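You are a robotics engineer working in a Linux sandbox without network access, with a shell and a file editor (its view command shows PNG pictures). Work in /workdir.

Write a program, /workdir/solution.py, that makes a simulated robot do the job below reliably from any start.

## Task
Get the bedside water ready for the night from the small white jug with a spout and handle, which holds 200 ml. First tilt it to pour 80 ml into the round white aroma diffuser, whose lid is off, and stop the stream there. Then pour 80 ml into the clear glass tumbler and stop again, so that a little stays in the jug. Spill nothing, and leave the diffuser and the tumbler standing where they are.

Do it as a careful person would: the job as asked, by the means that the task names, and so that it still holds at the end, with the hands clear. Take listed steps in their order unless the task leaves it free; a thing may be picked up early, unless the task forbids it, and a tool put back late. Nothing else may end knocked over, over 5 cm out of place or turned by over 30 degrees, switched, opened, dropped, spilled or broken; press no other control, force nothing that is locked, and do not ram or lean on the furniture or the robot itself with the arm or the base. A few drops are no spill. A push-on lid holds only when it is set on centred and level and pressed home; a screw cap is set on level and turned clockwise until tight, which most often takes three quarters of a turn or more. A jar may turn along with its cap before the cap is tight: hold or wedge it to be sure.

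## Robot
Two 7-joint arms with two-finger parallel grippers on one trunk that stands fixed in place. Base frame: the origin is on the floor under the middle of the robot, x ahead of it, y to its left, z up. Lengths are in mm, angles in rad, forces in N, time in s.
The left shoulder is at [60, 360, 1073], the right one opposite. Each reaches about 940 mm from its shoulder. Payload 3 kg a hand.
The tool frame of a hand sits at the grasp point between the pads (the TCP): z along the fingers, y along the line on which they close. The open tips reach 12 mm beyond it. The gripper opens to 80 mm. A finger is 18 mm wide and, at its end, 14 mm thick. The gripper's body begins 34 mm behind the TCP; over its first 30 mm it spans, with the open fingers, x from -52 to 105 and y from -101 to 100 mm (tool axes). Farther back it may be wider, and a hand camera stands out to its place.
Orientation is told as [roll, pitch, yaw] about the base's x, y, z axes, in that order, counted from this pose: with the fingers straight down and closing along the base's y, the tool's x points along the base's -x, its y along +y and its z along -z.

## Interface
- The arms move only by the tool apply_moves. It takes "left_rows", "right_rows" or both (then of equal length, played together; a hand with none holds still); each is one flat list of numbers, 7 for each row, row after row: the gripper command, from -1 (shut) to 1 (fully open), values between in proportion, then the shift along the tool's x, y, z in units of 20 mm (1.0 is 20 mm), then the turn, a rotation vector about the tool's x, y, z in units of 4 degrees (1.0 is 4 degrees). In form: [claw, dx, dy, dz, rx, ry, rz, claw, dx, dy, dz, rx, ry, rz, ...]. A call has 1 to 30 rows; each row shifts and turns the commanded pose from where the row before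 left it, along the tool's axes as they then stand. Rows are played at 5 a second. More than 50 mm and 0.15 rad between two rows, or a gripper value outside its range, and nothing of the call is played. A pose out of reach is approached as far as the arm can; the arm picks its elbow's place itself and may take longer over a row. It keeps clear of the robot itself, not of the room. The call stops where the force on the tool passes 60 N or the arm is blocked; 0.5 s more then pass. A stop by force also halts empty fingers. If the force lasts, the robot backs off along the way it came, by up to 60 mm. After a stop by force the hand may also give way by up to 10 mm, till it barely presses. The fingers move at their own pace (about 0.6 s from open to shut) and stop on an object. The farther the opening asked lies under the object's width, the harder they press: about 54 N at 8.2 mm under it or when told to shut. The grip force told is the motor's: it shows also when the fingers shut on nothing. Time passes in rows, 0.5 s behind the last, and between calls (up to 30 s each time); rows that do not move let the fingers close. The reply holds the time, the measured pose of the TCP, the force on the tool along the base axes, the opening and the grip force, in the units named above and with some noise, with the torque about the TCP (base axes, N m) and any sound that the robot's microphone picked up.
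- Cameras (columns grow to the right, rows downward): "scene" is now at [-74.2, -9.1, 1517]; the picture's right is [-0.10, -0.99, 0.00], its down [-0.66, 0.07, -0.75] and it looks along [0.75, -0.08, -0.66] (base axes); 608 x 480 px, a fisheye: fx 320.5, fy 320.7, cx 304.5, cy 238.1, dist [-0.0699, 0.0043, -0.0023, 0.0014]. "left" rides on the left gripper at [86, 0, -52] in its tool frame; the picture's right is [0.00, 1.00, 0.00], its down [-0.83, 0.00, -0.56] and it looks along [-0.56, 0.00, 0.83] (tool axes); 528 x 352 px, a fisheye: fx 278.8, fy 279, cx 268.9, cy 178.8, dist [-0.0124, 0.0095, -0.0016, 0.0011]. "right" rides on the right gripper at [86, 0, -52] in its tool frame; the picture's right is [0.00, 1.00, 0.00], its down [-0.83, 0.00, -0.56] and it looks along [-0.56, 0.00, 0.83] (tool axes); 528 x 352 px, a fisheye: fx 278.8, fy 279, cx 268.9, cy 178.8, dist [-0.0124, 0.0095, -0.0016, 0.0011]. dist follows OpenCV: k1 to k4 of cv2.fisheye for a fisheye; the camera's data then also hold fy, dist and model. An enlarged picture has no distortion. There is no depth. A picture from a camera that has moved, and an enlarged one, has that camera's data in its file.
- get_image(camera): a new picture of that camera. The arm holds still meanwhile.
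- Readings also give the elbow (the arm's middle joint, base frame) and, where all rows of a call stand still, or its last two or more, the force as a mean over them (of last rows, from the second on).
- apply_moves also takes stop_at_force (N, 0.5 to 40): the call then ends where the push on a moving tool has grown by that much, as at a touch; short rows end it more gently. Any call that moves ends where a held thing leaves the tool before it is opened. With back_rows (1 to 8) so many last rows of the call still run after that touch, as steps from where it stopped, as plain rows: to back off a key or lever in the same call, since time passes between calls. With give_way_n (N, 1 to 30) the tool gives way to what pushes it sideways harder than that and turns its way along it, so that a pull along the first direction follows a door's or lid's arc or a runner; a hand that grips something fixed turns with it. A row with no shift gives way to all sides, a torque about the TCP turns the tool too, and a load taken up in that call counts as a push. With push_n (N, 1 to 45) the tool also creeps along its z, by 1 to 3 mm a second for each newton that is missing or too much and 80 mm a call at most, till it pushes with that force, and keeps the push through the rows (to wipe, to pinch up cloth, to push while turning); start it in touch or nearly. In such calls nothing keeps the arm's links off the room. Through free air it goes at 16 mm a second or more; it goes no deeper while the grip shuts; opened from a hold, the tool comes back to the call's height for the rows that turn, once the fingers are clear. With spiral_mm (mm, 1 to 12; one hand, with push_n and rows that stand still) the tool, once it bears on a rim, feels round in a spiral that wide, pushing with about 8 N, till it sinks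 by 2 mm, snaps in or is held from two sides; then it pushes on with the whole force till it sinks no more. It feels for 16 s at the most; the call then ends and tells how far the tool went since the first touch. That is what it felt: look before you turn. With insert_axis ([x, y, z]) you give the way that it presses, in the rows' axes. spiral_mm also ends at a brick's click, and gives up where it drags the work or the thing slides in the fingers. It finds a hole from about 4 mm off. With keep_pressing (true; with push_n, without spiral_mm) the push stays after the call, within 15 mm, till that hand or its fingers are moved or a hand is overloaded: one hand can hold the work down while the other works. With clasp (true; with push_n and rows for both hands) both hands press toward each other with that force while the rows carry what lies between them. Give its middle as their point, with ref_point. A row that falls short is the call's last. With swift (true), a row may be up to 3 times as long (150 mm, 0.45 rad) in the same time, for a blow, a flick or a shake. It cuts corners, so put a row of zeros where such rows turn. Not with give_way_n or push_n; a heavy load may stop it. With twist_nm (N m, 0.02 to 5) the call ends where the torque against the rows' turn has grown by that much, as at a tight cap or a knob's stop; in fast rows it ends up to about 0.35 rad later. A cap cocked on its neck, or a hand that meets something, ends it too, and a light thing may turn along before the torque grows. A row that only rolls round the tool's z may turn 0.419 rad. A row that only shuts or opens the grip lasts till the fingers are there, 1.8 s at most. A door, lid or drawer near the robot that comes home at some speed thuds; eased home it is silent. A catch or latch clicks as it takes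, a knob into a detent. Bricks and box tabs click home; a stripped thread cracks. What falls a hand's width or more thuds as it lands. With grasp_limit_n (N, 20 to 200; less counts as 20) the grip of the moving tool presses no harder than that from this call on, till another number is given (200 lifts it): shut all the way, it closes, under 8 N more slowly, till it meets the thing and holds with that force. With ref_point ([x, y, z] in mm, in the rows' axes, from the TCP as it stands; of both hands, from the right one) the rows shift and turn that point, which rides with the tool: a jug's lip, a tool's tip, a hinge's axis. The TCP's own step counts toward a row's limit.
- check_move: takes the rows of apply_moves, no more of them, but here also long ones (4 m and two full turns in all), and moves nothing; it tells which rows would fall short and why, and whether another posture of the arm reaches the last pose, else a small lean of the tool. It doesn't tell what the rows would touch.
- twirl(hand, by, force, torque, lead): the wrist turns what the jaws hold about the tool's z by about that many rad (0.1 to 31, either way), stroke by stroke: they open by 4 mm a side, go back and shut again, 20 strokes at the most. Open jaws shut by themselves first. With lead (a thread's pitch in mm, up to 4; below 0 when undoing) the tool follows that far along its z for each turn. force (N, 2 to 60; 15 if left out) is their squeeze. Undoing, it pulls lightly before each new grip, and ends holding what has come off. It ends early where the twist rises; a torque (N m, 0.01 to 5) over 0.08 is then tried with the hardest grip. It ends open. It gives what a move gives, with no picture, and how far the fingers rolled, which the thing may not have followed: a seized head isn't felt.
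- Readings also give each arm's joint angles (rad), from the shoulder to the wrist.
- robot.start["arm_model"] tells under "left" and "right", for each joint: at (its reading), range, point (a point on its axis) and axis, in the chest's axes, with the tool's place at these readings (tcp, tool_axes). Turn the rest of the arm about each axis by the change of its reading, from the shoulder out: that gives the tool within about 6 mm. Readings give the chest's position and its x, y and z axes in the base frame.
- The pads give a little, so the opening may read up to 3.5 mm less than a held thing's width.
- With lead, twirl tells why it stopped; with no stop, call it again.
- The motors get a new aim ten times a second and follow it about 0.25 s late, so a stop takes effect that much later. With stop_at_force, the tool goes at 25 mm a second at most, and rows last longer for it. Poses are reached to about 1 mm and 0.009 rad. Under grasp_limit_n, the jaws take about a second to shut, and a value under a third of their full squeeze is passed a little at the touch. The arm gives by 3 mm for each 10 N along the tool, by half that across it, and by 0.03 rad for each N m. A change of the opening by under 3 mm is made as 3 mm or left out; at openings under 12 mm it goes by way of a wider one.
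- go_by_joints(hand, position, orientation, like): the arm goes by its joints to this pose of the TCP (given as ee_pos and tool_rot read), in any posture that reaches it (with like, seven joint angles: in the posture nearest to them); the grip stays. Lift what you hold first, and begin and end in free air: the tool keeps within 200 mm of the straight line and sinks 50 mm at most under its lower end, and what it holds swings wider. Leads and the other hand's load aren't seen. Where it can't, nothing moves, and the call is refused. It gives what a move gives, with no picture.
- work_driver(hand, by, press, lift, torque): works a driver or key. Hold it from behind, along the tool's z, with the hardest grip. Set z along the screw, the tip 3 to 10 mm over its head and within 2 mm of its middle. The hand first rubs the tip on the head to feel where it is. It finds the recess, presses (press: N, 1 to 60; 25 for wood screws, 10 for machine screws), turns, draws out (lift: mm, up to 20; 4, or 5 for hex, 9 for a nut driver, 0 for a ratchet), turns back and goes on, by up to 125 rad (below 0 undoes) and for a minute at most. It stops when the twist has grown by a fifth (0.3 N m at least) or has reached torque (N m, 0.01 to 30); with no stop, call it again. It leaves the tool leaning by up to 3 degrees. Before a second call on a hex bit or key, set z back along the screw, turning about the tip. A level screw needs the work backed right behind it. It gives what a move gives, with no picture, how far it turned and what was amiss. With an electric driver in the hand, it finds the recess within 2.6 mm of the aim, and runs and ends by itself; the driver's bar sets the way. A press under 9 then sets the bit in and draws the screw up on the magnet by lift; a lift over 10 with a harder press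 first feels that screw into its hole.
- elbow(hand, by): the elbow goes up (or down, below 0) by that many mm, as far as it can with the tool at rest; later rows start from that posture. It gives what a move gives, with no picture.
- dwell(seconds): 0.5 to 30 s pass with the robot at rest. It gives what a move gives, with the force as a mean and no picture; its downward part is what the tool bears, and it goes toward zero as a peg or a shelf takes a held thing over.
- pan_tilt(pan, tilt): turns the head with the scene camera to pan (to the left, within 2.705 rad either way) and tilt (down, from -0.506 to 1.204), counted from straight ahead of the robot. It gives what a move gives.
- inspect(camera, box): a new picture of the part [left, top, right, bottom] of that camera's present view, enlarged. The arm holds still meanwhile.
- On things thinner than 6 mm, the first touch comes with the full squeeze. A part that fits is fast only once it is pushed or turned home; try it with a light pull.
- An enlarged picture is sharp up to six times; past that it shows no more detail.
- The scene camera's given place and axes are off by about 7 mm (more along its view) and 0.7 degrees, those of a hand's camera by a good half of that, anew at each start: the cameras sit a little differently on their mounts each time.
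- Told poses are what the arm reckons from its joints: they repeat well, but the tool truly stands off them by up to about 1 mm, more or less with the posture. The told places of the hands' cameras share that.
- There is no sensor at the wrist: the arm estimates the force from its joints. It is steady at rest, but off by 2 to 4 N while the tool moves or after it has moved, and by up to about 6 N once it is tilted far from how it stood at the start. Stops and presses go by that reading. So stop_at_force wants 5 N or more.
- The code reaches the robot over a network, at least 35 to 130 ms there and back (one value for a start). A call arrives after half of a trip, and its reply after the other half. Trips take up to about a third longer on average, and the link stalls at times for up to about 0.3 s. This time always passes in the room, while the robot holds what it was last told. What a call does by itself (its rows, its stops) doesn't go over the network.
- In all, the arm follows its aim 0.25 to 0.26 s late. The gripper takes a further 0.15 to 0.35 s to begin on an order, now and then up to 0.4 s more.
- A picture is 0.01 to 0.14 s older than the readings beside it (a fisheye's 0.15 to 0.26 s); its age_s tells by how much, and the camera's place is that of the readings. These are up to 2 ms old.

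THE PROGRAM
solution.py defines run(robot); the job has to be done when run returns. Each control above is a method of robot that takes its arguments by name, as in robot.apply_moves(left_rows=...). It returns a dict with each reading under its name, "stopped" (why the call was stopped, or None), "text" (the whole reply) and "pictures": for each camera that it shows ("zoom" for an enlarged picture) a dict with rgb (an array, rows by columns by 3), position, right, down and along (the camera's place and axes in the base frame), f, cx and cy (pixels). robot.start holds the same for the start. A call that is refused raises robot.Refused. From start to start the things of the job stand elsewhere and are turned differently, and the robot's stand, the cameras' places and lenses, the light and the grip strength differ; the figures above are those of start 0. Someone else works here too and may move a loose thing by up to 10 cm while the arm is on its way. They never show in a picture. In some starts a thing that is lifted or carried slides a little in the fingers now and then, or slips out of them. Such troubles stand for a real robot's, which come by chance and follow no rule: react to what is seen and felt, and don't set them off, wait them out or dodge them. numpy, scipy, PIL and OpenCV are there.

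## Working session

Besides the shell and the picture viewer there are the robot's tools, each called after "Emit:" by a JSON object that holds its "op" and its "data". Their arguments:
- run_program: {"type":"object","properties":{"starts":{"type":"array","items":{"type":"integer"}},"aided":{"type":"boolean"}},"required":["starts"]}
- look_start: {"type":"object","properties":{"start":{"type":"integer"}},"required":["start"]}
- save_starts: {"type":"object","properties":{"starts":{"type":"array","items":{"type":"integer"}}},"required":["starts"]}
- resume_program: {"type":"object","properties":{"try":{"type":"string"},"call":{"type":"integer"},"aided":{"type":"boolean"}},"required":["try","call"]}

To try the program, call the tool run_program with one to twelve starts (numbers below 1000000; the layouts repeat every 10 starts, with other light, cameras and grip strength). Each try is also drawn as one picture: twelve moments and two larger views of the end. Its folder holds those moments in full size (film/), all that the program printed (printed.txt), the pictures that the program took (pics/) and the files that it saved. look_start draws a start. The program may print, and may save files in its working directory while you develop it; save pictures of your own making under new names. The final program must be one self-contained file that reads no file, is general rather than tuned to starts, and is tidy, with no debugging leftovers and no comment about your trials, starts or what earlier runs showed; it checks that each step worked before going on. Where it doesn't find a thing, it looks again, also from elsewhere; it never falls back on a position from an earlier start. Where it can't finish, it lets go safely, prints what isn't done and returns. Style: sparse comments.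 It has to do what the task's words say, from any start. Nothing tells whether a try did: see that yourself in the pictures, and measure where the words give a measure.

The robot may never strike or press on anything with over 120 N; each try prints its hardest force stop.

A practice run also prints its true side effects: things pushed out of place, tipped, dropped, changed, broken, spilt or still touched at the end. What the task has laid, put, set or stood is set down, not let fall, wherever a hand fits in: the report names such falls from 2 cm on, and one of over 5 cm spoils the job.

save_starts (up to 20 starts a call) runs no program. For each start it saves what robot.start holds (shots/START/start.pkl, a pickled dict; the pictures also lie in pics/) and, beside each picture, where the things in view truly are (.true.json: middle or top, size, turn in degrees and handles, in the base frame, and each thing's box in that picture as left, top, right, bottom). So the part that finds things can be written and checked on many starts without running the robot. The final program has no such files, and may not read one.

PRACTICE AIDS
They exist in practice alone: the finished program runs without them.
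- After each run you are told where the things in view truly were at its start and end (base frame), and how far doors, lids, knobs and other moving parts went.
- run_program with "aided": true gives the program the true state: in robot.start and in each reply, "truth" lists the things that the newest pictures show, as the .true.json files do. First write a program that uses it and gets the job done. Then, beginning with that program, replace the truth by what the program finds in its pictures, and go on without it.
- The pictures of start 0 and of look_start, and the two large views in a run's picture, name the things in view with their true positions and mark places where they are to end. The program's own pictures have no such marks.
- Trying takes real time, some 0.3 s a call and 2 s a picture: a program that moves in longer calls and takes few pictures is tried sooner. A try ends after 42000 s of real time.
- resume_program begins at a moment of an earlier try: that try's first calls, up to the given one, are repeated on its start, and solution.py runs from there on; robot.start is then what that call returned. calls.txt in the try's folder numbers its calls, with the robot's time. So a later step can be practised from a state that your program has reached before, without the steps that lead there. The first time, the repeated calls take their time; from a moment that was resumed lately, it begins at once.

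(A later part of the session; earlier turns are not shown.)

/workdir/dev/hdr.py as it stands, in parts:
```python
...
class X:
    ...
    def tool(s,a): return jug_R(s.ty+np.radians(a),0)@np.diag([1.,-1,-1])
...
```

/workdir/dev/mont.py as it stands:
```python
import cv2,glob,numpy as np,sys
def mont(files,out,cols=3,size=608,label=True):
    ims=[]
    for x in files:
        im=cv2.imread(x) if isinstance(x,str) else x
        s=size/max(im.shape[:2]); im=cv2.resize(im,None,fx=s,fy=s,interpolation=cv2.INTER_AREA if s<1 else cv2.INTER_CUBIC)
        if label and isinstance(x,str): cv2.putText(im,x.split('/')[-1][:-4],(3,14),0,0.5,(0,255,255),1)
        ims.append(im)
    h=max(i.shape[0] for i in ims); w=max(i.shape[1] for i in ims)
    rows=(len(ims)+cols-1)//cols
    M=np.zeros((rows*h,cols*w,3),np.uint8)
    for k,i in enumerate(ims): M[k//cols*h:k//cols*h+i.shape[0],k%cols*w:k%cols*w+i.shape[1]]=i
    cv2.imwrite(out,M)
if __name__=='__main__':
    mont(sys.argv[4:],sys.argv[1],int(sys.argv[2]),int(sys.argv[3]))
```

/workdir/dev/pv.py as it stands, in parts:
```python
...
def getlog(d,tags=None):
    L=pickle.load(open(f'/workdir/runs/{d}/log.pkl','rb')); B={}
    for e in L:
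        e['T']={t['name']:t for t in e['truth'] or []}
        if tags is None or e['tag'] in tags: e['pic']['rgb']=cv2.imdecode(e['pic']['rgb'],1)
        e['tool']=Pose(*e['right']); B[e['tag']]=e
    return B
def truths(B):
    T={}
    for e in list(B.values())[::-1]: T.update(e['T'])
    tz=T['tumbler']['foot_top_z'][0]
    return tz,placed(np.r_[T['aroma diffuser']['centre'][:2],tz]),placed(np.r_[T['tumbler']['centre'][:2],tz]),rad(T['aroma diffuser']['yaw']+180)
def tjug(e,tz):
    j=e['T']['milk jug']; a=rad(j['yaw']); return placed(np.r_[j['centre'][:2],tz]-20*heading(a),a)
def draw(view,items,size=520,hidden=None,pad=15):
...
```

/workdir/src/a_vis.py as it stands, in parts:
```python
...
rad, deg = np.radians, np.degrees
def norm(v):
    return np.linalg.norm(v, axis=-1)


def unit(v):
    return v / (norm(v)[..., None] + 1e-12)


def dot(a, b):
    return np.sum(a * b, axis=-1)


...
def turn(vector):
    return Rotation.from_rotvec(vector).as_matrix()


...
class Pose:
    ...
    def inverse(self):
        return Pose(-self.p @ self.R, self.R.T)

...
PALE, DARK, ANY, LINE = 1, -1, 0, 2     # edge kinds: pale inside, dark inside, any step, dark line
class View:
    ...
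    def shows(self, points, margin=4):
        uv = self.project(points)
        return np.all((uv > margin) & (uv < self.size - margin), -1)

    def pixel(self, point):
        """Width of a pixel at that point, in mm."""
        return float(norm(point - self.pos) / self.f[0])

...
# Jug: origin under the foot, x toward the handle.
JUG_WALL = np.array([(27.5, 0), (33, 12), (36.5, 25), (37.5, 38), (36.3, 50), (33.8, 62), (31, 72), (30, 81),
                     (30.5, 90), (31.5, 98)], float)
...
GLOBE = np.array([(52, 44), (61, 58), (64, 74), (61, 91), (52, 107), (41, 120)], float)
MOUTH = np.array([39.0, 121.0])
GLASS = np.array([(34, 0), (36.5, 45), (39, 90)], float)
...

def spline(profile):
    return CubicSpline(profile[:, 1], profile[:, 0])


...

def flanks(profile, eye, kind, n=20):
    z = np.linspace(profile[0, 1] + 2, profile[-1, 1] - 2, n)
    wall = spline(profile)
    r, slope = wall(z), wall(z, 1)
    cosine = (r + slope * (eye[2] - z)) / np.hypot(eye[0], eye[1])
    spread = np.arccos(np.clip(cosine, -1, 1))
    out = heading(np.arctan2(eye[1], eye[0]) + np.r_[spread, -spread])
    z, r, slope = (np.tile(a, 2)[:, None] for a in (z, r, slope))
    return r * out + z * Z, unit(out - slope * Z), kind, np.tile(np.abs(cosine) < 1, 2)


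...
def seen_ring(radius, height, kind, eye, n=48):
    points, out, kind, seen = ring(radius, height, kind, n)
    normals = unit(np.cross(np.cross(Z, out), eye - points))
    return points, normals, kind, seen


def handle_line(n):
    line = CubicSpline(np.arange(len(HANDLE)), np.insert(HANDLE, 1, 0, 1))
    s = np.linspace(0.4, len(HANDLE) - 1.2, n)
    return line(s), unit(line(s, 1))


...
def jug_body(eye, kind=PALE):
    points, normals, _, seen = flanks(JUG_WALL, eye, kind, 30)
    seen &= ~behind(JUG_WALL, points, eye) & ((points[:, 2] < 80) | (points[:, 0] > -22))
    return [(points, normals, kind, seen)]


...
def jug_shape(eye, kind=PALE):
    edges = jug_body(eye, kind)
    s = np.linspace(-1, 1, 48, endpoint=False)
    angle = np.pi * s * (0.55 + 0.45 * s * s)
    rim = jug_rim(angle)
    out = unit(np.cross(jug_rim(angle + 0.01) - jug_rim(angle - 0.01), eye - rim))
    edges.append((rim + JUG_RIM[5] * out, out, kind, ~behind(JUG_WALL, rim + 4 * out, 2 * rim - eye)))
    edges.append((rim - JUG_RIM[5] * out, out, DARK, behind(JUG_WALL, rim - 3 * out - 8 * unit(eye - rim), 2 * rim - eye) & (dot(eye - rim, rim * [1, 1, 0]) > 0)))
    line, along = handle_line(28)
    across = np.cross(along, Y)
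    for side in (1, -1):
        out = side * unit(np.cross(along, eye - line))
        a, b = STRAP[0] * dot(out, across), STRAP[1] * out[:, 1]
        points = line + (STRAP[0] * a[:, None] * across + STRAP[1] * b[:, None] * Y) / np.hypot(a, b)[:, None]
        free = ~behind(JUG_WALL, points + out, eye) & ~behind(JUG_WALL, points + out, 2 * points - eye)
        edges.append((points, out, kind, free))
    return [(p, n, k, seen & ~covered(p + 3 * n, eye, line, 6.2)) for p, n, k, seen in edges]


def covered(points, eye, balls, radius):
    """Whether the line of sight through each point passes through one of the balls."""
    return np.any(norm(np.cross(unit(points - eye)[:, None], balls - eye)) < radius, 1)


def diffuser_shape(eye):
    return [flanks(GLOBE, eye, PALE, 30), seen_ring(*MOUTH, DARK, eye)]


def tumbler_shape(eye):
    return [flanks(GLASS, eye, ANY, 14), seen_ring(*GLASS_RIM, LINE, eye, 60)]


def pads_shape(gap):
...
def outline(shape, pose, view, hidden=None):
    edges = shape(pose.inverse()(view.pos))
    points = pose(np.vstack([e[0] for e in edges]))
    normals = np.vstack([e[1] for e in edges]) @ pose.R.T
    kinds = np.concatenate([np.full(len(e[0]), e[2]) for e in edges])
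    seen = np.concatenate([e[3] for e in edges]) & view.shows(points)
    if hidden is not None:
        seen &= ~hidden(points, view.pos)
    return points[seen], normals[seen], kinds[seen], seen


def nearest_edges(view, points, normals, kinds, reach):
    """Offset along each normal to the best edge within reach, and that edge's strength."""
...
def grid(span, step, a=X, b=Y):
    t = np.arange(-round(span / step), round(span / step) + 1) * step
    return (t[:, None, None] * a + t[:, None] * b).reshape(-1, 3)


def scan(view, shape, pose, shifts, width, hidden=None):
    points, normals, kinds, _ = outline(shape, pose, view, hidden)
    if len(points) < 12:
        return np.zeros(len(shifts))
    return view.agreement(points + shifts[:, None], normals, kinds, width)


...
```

View /workdir/pics/m1.png

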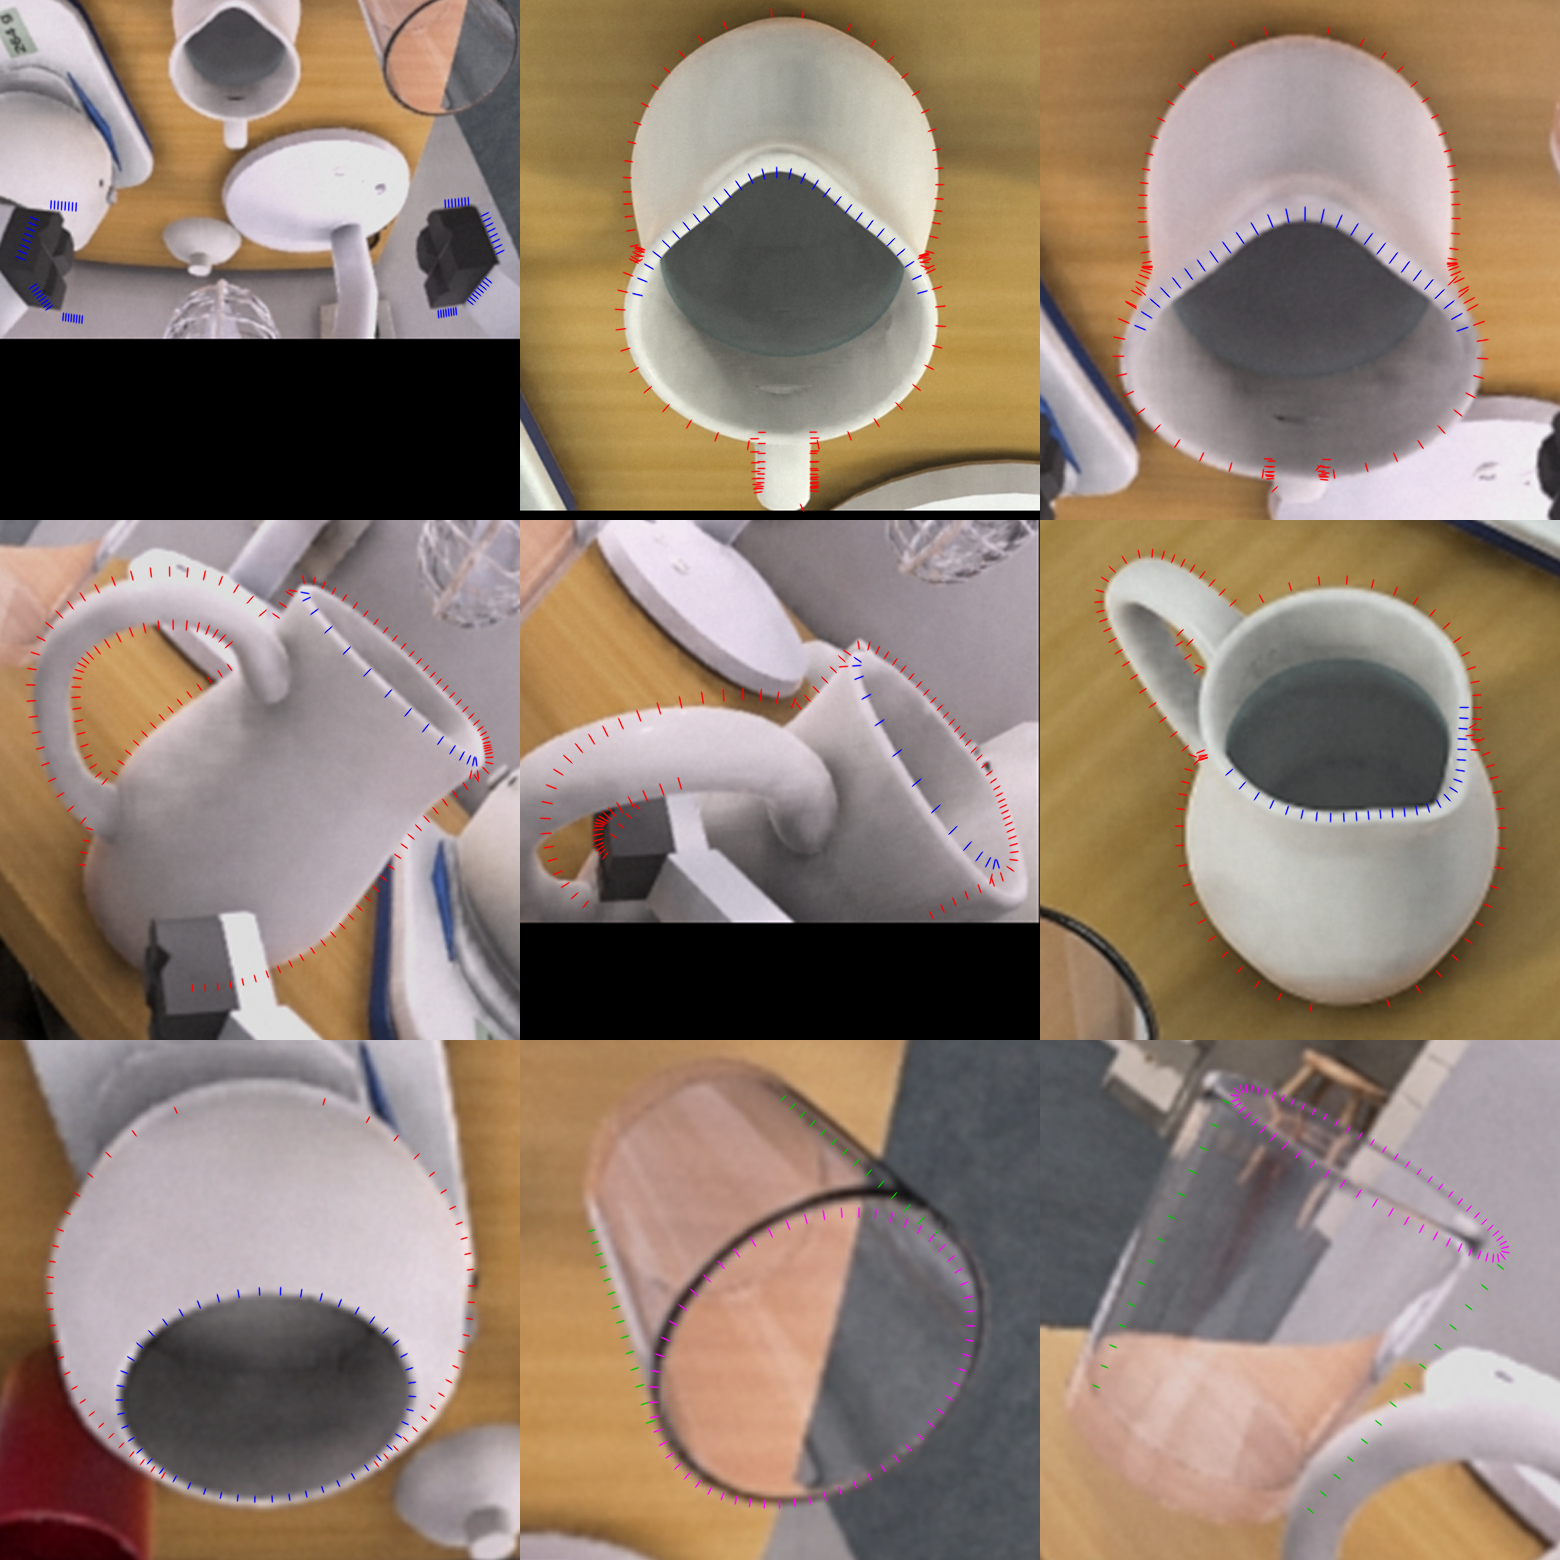

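```bash
cd /workdir/src && python3 - <<'EOF'
s=open('a_vis.py').read()
s=s.replace("flanks(JUG_WALL, eye, kind, 30)","flanks(JUG_WALL, eye, kind)").replace("def flanks(profile, eye, kind, n=20):","def flanks(profile, eye, kind, n=160):")
s=s.replace("flanks(GLOBE, eye, PALE, 30)","flanks(GLOBE, eye, PALE)").replace("flanks(GLASS, eye, ANY, 14)","flanks(GLASS, eye, ANY, 18)")
s=s.replace("seen_ring(*MOUTH, DARK, eye)","seen_ring(*MOUTH, DARK, eye, 90)").replace("LINE, eye, 60)","LINE, eye, 90)")
s=s.replace("""    s = np.linspace(-1, 1, 48, endpoint=False)
    angle = np.pi * s * (0.55 + 0.45 * s * s)
""","""    angle = np.linspace(-np.pi, np.pi, 90, endpoint=False)
""").replace("handle_line(28)","handle_line(60)")
s=s.replace("""    seen = np.concatenate([e[3] for e in edges]) & view.shows(points)
""","""    length = np.cumsum(norm(np.cross(np.diff(points, axis=0, prepend=0), unit(points - view.pos))))
    spaced = np.diff(length // 2.5, prepend=-1) > 0
    seen = np.concatenate([e[3] for e in edges]) & spaced & view.shows(points)
""")
s+='''

def fingers(tool, gap):
    """Tells which points the fingers hide from the hand's camera."""
    balls = tool([(0, side * (gap / 2 + y), z) for side in (1, -1) for y, z in ((8, 3), (8, -4), (18, -18), (30, -28))])
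    return lambda points, eye: covered(points, eye, balls, 13)
'''
open('a_vis.py','w').write(s)
EOF
cd ../dev && cat > p3.py <<'EOF'
from pv import *
import gc
SH=['JUG_WALL','JUG_RIM','HANDLE','STRAP','GLOBE','MOUTH','GLASS','GLASS_RIM','PAD']
par=[]
for n in SH:
    a=getattr(V,n)
    for i in np.ndindex(a.shape):
        if n in('JUG_WALL','GLOBE','GLASS') and i[1]==1: continue
        par.append((n,i,a[i],.1 if (n,i)==('JUG_RIM',(2,)) else 1.0 if n=='HANDLE' else 2.))
USE={'jug':SH[:4],'dif':SH[4:6],'tum':SH[6:8],'pad':['PAD']}
def padoff(vs):
    S=(grid(10,1,Y,unit(np.array([.5,0,.86])))+np.arange(-12,12.1,1.5)[:,None,None]*unit(np.array([.86,0,-.5]))).reshape(-1,3)
    sc=sum(scan(v,pads_shape(g),T,S@T.R.T,1.) for v,T,g in vs)
    return -S[np.argmax(sc)]
obs=[]; mounts={}
for s in range(20,30):
    tags=['A:right','B:right','D:right','E:right','E2:right','F:right','F2:right','G0:right','A:right:zoom','front:scene:zoom','diff:scene:zoom','end:scene:zoom','T40:right','Tend:right','S75:right']
    B=getlog(f'014_start{s}',tags); tz,D,G,ty=truths(B)
    off=padoff([(View(B[t]['pic']),B[t]['tool'],B[t]['gap']) for t in('A:right','D:right')]); mounts[s]=np.r_[off,0,0,0]; print(s,off)
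    for t in tags:
        e=B[t]; T=e['tool']; hand='right' in t; v=View(e['pic']); v.pos0=v.pos.copy(); v.axes0=v.axes.copy()
        v.raw=v.raw.astype(np.float16)
        j=tjug(e,tz) if 'milk jug' in e['T'] else None; it=[]
        if t in('T40:right','Tend:right'): it=[('jug',T*B['G0:right']['tool'].inverse()*tjug(B['G0:right'],tz),[5,5,5,.1,.1,.1])] if s not in(25,27,29) else []
        elif t not in('B:right','diff:scene:zoom','S75:right'): it=[('jug',j,[.7,.7,.7,0,0,.006])]
        if t in('B:right','E:right','E2:right','diff:scene:zoom'): it.append(('dif',D,[.7,.7,.7,0,0,0]))
        if t in('A:right','E:right','E2:right','S75:right','front:scene:zoom'): it.append(('tum',G,[.7,.7,.7,0,0,0]))
        if t in('A:right','B:right','D:right','E:right','E2:right','F:right','F2:right'): it.append(('pad',T,[.1,.1,.1,0,0,0]))
        for k,p,fr in it:
            fr=np.array(fr,float)
            if not hand: fr[:3]=15; fr[3:]=.012
            obs.append(dict(s=s,t=t,v=v,k=k,p0=p,fr=fr,d=np.zeros(6),T=T,gap=e['gap'],hand=hand))
        if t=='Tend:right' or (s in(20,23,28) and t=='end:scene:zoom'): break
    del B; gc.collect()
def shape(o): return dict(jug=lambda e:jug_shape(e,ANY if o['t'][0] in'TG' else PALE),dif=diffuser_shape,tum=tumbler_shape,pad=pads_shape(o['gap']))[o['k']]
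def pose(o): d=o['d']*o['fr']; return Pose(o['p0'].p+d[:3],turn(d[3:])@o['p0'].R)
def setv(o):
    v=o['v']; v.raw=v.raw.astype(np.float32)
    if o['hand']: m=mounts[o['s']]; R=o['T'].R; v.pos=v.pos0+R@m[:3]; v.axes=v.axes0@turn(R@m[3:]).T
    return v
def free(v): v.raw=v.raw.astype(np.float16); v.blurred={}
for o in obs:
    if not o['hand']:
        v=setv(o); S=grid(30,1.5); o['d'][:3]=S[np.argmax(scan(v,shape(o),o['p0'],S,1.5))]/15; free(v)
NS=len(par); N=NS+60; ms=np.tile([4,4,4,.006,.006,.006],10); ss=np.array([p[3] for p in par])
for it,reach in enumerate((4,3,2.5,2,1.5,1.5,1,1,1)):
    Hh=np.eye(N); g=-np.r_[[(getattr(V,n)[i]-a)/sg for n,i,a,sg in par],np.concatenate(list(mounts.values()))/ms]; back=[]; stat={}
    for o in obs:
        v=setv(o); p=pose(o); hid=fingers(o['T'],o['gap']) if o['hand'] and o['k']!='pad' else None
        P,m,kd,seen=outline(shape(o),p,v,hid)
        if len(P)<12: free(v); continue
        px=v.pixel(p.p); r,st=nearest_edges(v,P,m,kd,reach+px); free(v)
        J=np.zeros((len(P),N)); eye=p.inverse()(v.pos)
        for c,(n,i,a,sg) in enumerate(par):
            if n in USE[o['k']] and it>1:
                A=getattr(V,n); A[i]+=.01*sg; J[:,c]=dot(p(np.vstack([e[0] for e in shape(o)(eye)]))[seen]-P,m)/.01; A[i]-=.01*sg
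        if o['hand']:
            c=NS+(o['s']-20)*6; J[:,c:c+6]=-np.c_[m@o['T'].R,np.cross(P-v.pos,m)@o['T'].R]*ms[:6]
        K=np.c_[m,np.cross(P-p.p,m)]*o['fr']; tol=.2+.4*px
        w=st/(st+.08)/(1+(r/max(reach*.6,tol))**2)**2/(2*tol)**2
        Ki=np.linalg.inv((K.T*w)@K+np.eye(6)); KJ=(K.T*w)@J; kb=(K.T*w)@r-o['d']
        Hh+=(J.T*w)@J-KJ.T@Ki@KJ; g+=(J.T*w)@r-KJ.T@Ki@kb; back.append((o,Ki,KJ,kb)); stat.setdefault(o['k'],[]).append(np.median(np.abs(r)))
    dx=np.linalg.solve(Hh,g)
    for c,(n,i,a,sg) in enumerate(par): getattr(V,n)[i]+=dx[c]*sg
    for k,s in enumerate(mounts): mounts[s]+=dx[NS+6*k:NS+6*k+6]*ms[:6]
    for o,Ki,KJ,kb in back: o['d']+=Ki@(kb-KJ@dx)
    print(it,{k:(round(np.median(x),2),round(max(x),2)) for k,x in stat.items()})
for n in SH: print(n,np.round(getattr(V,n),2).tolist())
for s in mounts: print(s,mounts[s][:3],deg(mounts[s][3:]))
for k in('jug','dif','tum'):
    d=np.array([o['d']*o['fr'] for o in obs if o['k']==k and o['hand'] and o['t'][0]!='T']); print(k,d.mean(0),d.std(0))
ims=[]
for o in obs:
    if o['s']==22 and (o['t'],o['k']) in [('A:right','pad'),('A:right:zoom','jug'),('D:right','jug'),('F:right','jug'),('T40:right','jug'),('front:scene:zoom','jug'),('diff:scene:zoom','dif'),('A:right','tum'),('front:scene:zoom','tum')]:
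        ims.append(draw(setv(o),[(shape(o),pose(o))],hidden=fingers(o['T'],o['gap']) if o['hand'] and o['k']!='pad' else None))
mont(ims,'/workdir/pics/m1.png',3,520); pickle.dump(mounts,open('mounts.pkl','wb'))
EOF
time OMP_NUM_THREADS=1 python3 p3.py
```

```text
20 [ 3.18 -4.   -6.47]
21 [0.13 1.   9.18]
22 [-1.38 -2.    6.58]
23 [ 0.21 -3.    3.35]
24 [ 1.09  3.   -4.1 ]
25 [ 1.3  -0.   -0.75]
26 [ 5.48 -2.   -5.5 ]
27 [4.1  3.   1.09]
28 [ 3.68  3.   -5.61]
29 [ 5.19  1.   -3.02]
0 {'jug': (np.float64(1.32), np.float64(2.92)), 'tum': (np.float64(1.55), np.float64(2.82)), 'pad': (np.float64(0.52), np.float64(1.0)), 'dif': (np.float64(1.68), np.float64(3.18))}
1 {'jug': (np.float64(0.52), np.float64(1.48)), 'tum': (np.float64(1.16), np.float64(1.74)), 'pad': (np.float64(0.38), np.float64(0.82)), 'dif': (np.float64(0.97), np.float64(2.4))}
2 {'jug': (np.float64(0.4), np.float64(1.15)), 'tum': (np.float64(1.12), np.float64(1.69)), 'pad': (np.float64(0.43), np.float64(0.79)), 'dif': (np.float64(0.7), np.float64(2.15))}
3 {'jug': (np.float64(0.16), np.float64(0.43)), 'tum': (np.float64(0.66), np.float64(1.55)), 'pad': (np.float64(0.18), np.float64(0.57)), 'dif': (np.float64(0.48), np.float64(1.82))}
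4 {'jug': (np.float64(0.13), np.float64(0.31)), 'tum': (np.float64(0.54), np.float64(1.58)), 'pad': (np.float64(0.16), np.float64(0.55)), 'dif': (np.float64(0.34), np.float64(1.64))}
5 {'jug': (np.float64(0.13), np.float64(0.3)), 'tum': (np.float64(0.51), np.float64(1.59)), 'pad': (np.float64(0.15), np.float64(0.57)), 'dif': (np.float64(0.36), np.float64(1.65))}
6 {'jug': (np.float64(0.13), np.float64(0.28)), 'tum': (np.float64(0.46), np.float64(1.57)), 'pad': (np.float64(0.16), np.float64(0.57)), 'dif': (np.float64(0.36), np.float64(1.63))}
7 {'jug': (np.float64(0.13), np.float64(0.32)), 'tum': (np.float64(0.45), np.float64(1.58)), 'pad': (np.float64(0.17), np.float64(0.6)), 'dif': (np.float64(0.34), np.float64(1.69))}
8 {'jug': (np.float64(0.13), np.float64(0.33)), 'tum': (np.float64(0.46), np.float64(1.63)), 'pad': (np.float64(0.17), np.float64(0.61)), 'dif': (np.float64(0.34), np.float64(1.7))}
JUG_WALL [[30.1, 0.0], [31.81, 12.0], [35.58, 25.0], [37.75, 38.0], [36.14, 50.0], [33.44, 62.0], [31.28, 72.0], [30.02, 81.0], [30.35, 90.0], [31.16, 98.0]]
JUG_RIM [29.77, 7.41, 0.34, 99.66, 0.14, 1.69]
HANDLE [[35.88, 85.98], [46.64, 88.54], [57.09, 86.53], [66.16, 80.33], [71.31, 71.25], [72.0, 62.97], [69.01, 54.37], [62.21, 43.67], [52.47, 33.91], [39.91, 27.88]]
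STRAP [4.49, 6.65]
GLOBE [[53.37, 44.0], [59.32, 58.0], [64.01, 74.0], [60.45, 91.0], [55.92, 107.0], [43.32, 120.0]]
MOUTH [38.87, 122.17]
GLASS [[34.55, 0.0], [36.78, 45.0], [39.54, 90.0]]
GLASS_RIM [39.04, 91.95]
PAD [9.55, 7.9, 8.73, -7.09, 9.47, -6.67]
20 [ 1.47 -3.99 -4.3 ] [0.03 0.04 0.  ]
21 [-1.37  0.44 10.63] [ 0.03  0.32 -0.37]
22 [-3.07 -1.58  8.13] [-0.02  0.11  0.3 ]
23 [-2.15 -2.58  5.13] [0.13 0.34 0.08]
24 [-0.62  2.89 -1.22] [-0.22 -0.07  0.2 ]
25 [-1.15  0.1   1.51] [-0.03 -0.16 -0.12]
26 [ 5.03 -1.74 -2.87] [-0.25 -0.3  -0.04]
27 [2.96 3.48 2.18] [-0.15  0.3   0.35]
28 [ 3.12  2.67 -2.03] [-0.19 -0.55 -0.  ]
29 [ 3.44  1.48 -0.4 ] [0.25 0.18 0.16]
jug [-0.5   0.46  0.02  0.    0.   -0.  ] [0.99 0.78 0.57 0.   0.   0.  ]
dif [ 0.09 -0.19  0.06  0.    0.    0.  ] [0.45 0.56 0.59 0.   0.   0.  ]
tum [-0.27  0.06  0.01  0.    0.    0.  ] [0.4  0.39 0.29 0.   0.   0.  ]
real	1m35.079s
user	1m33.239s
sys	0m0.789s
```

View /workdir/pics/m1.png

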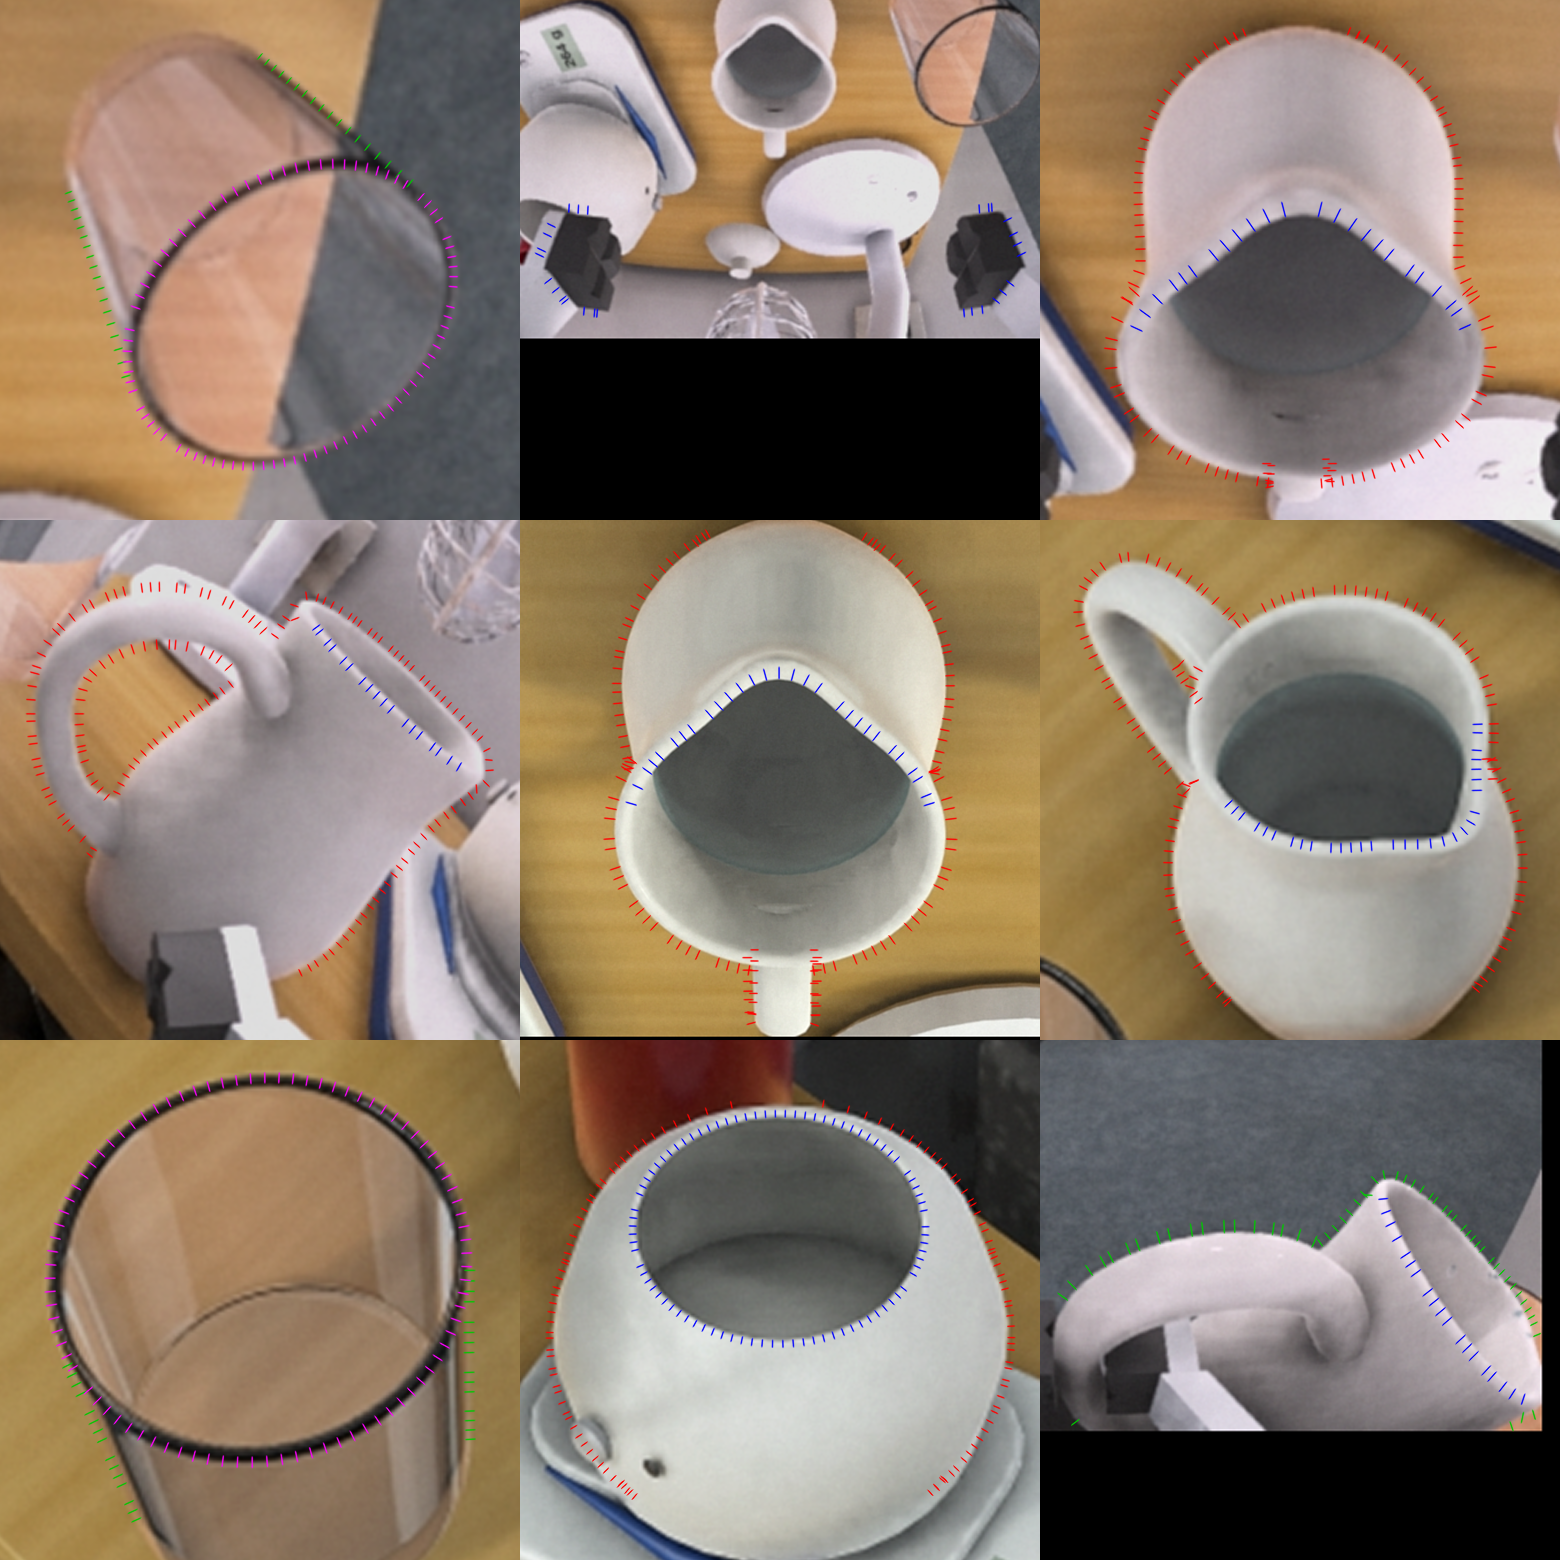

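```bash
cd /workdir/src && python3 - <<'EOF'
import re
s=open('a_vis.py').read()
a=s.index("JUG_WALL = "); b=s.index("def spline")
s=s[:a]+'''JUG_WALL = np.array([(25.5, 0), (32.8, 15), (37.6, 36), (35.7, 52), (32.1, 68), (30.0, 82), (31.2, 98)])
JUG_RIM = np.array([29.8, 7.4, 0.34, 99.2, 0.0, 1.7])      # radius, spout's reach and spread, height, spout's rise, half wall
HANDLE = np.array([(35.9, 86), (46.6, 88.5), (57.1, 86.5), (66.2, 80.3), (71.3, 71.2), (72, 63), (69, 54.4), (62.2, 43.7),
                   (52.5, 33.9), (40, 28)])
STRAP = np.array([4.5, 6.6])
GLOBE = np.array([(52, 44), (63, 70), (60, 96), (43, 120)], float)
MOUTH = np.array([38.9, 121.5])
GLASS = np.array([(34.5, 0), (39.5, 90)], float)
GLASS_RIM = np.array([39.0, 91.5])
PAD = np.array([9.5, 7.9, 8.7, -7.1, 9.5, -6.7])


'''+s[b:]
s=s.replace("spaced = np.diff(length // 2.5, prepend=-1) > 0","spaced = np.diff(length // (0.5 + 2.5 * view.pixel(pose.p)), prepend=-1) > 0")
open('a_vis.py','w').write(s)
EOF
cd ../dev && sed -i 's/-20\*heading(a)/-19*heading(a)/' pv.py && python3 - <<'EOF'
s=open('p3.py').read()
s=s.replace("par.append((n,i,a[i],.1 if (n,i)==('JUG_RIM',(2,)) else","par.append((n,i,a[i],.1 if (n,i)==('JUG_RIM',(2,)) else .01 if (n,i) in[('JUG_WALL',(0,0)),('JUG_RIM',(4,))] else")
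s=s.replace("[.7,.7,.7,0,0,.006]","[.5,.5,.4,0,0,.006]").replace("[.7,.7,.7,0,0,0]","[.5,.5,.4,0,0,0]")
open('p3.py','w').write(s)
EOF
time OMP_NUM_THREADS=1 python3 p3.py | tail -24
```

```text
7 {'jug': (np.float64(0.14), np.float64(0.46)), 'tum': (np.float64(0.49), np.float64(1.43)), 'pad': (np.float64(0.14), np.float64(0.61)), 'dif': (np.float64(0.52), np.float64(1.5))}
8 {'jug': (np.float64(0.14), np.float64(0.48)), 'tum': (np.float64(0.47), np.float64(1.57)), 'pad': (np.float64(0.14), np.float64(0.61)), 'dif': (np.float64(0.49), np.float64(1.56))}
JUG_WALL [[25.5, 0.0], [31.91, 15.0], [37.45, 36.0], [35.74, 52.0], [31.91, 68.0], [29.78, 82.0], [31.31, 98.0]]
JUG_RIM [29.67, 7.44, 0.34, 99.69, 0.0, 1.69]
HANDLE [[35.83, 86.2], [46.5, 88.66], [57.18, 86.55], [66.16, 80.18], [71.1, 71.15], [71.68, 63.1], [68.77, 54.77], [61.79, 43.84], [52.41, 34.46], [39.96, 27.89]]
STRAP [4.46, 6.61]
GLOBE [[55.86, 44.0], [62.86, 70.0], [60.51, 96.0], [45.61, 120.0]]
MOUTH [38.8, 121.94]
GLASS [[34.54, 0.0], [39.51, 90.0]]
GLASS_RIM [39.14, 91.6]
PAD [9.53, 7.84, 9.14, -6.75, 9.43, -6.59]
20 [ 1.4  -4.05 -3.68] [ 0.05 -0.06 -0.04]
21 [-1.29  0.42 10.97] [ 0.03  0.34 -0.38]
22 [-3.1  -1.49  8.71] [0.04 0.02 0.34]
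23 [-2.21 -2.55  5.64] [0.12 0.26 0.11]
24 [-0.37  2.91 -0.86] [-0.21 -0.13  0.26]
25 [-0.95  0.15  1.83] [-0.01 -0.17 -0.07]
26 [ 5.01 -1.7  -2.24] [-0.2  -0.4  -0.04]
27 [2.83 3.4  2.78] [-0.13  0.22  0.32]
28 [ 3.13  2.57 -1.36] [-0.17 -0.68 -0.06]
29 [3.37 1.51 0.19] [0.27 0.09 0.17]
jug [-0.25  0.26 -0.    0.    0.   -0.  ] [0.58 0.53 0.35 0.   0.   0.  ]
dif [ 0.03 -0.12 -0.    0.    0.    0.  ] [0.2  0.26 0.16 0.   0.   0.  ]
tum [-0.15  0.03  0.    0.    0.    0.  ] [0.23 0.21 0.1  0.   0.   0.  ]
real	1m29.429s
user	1m27.993s
sys	0m0.763s
```

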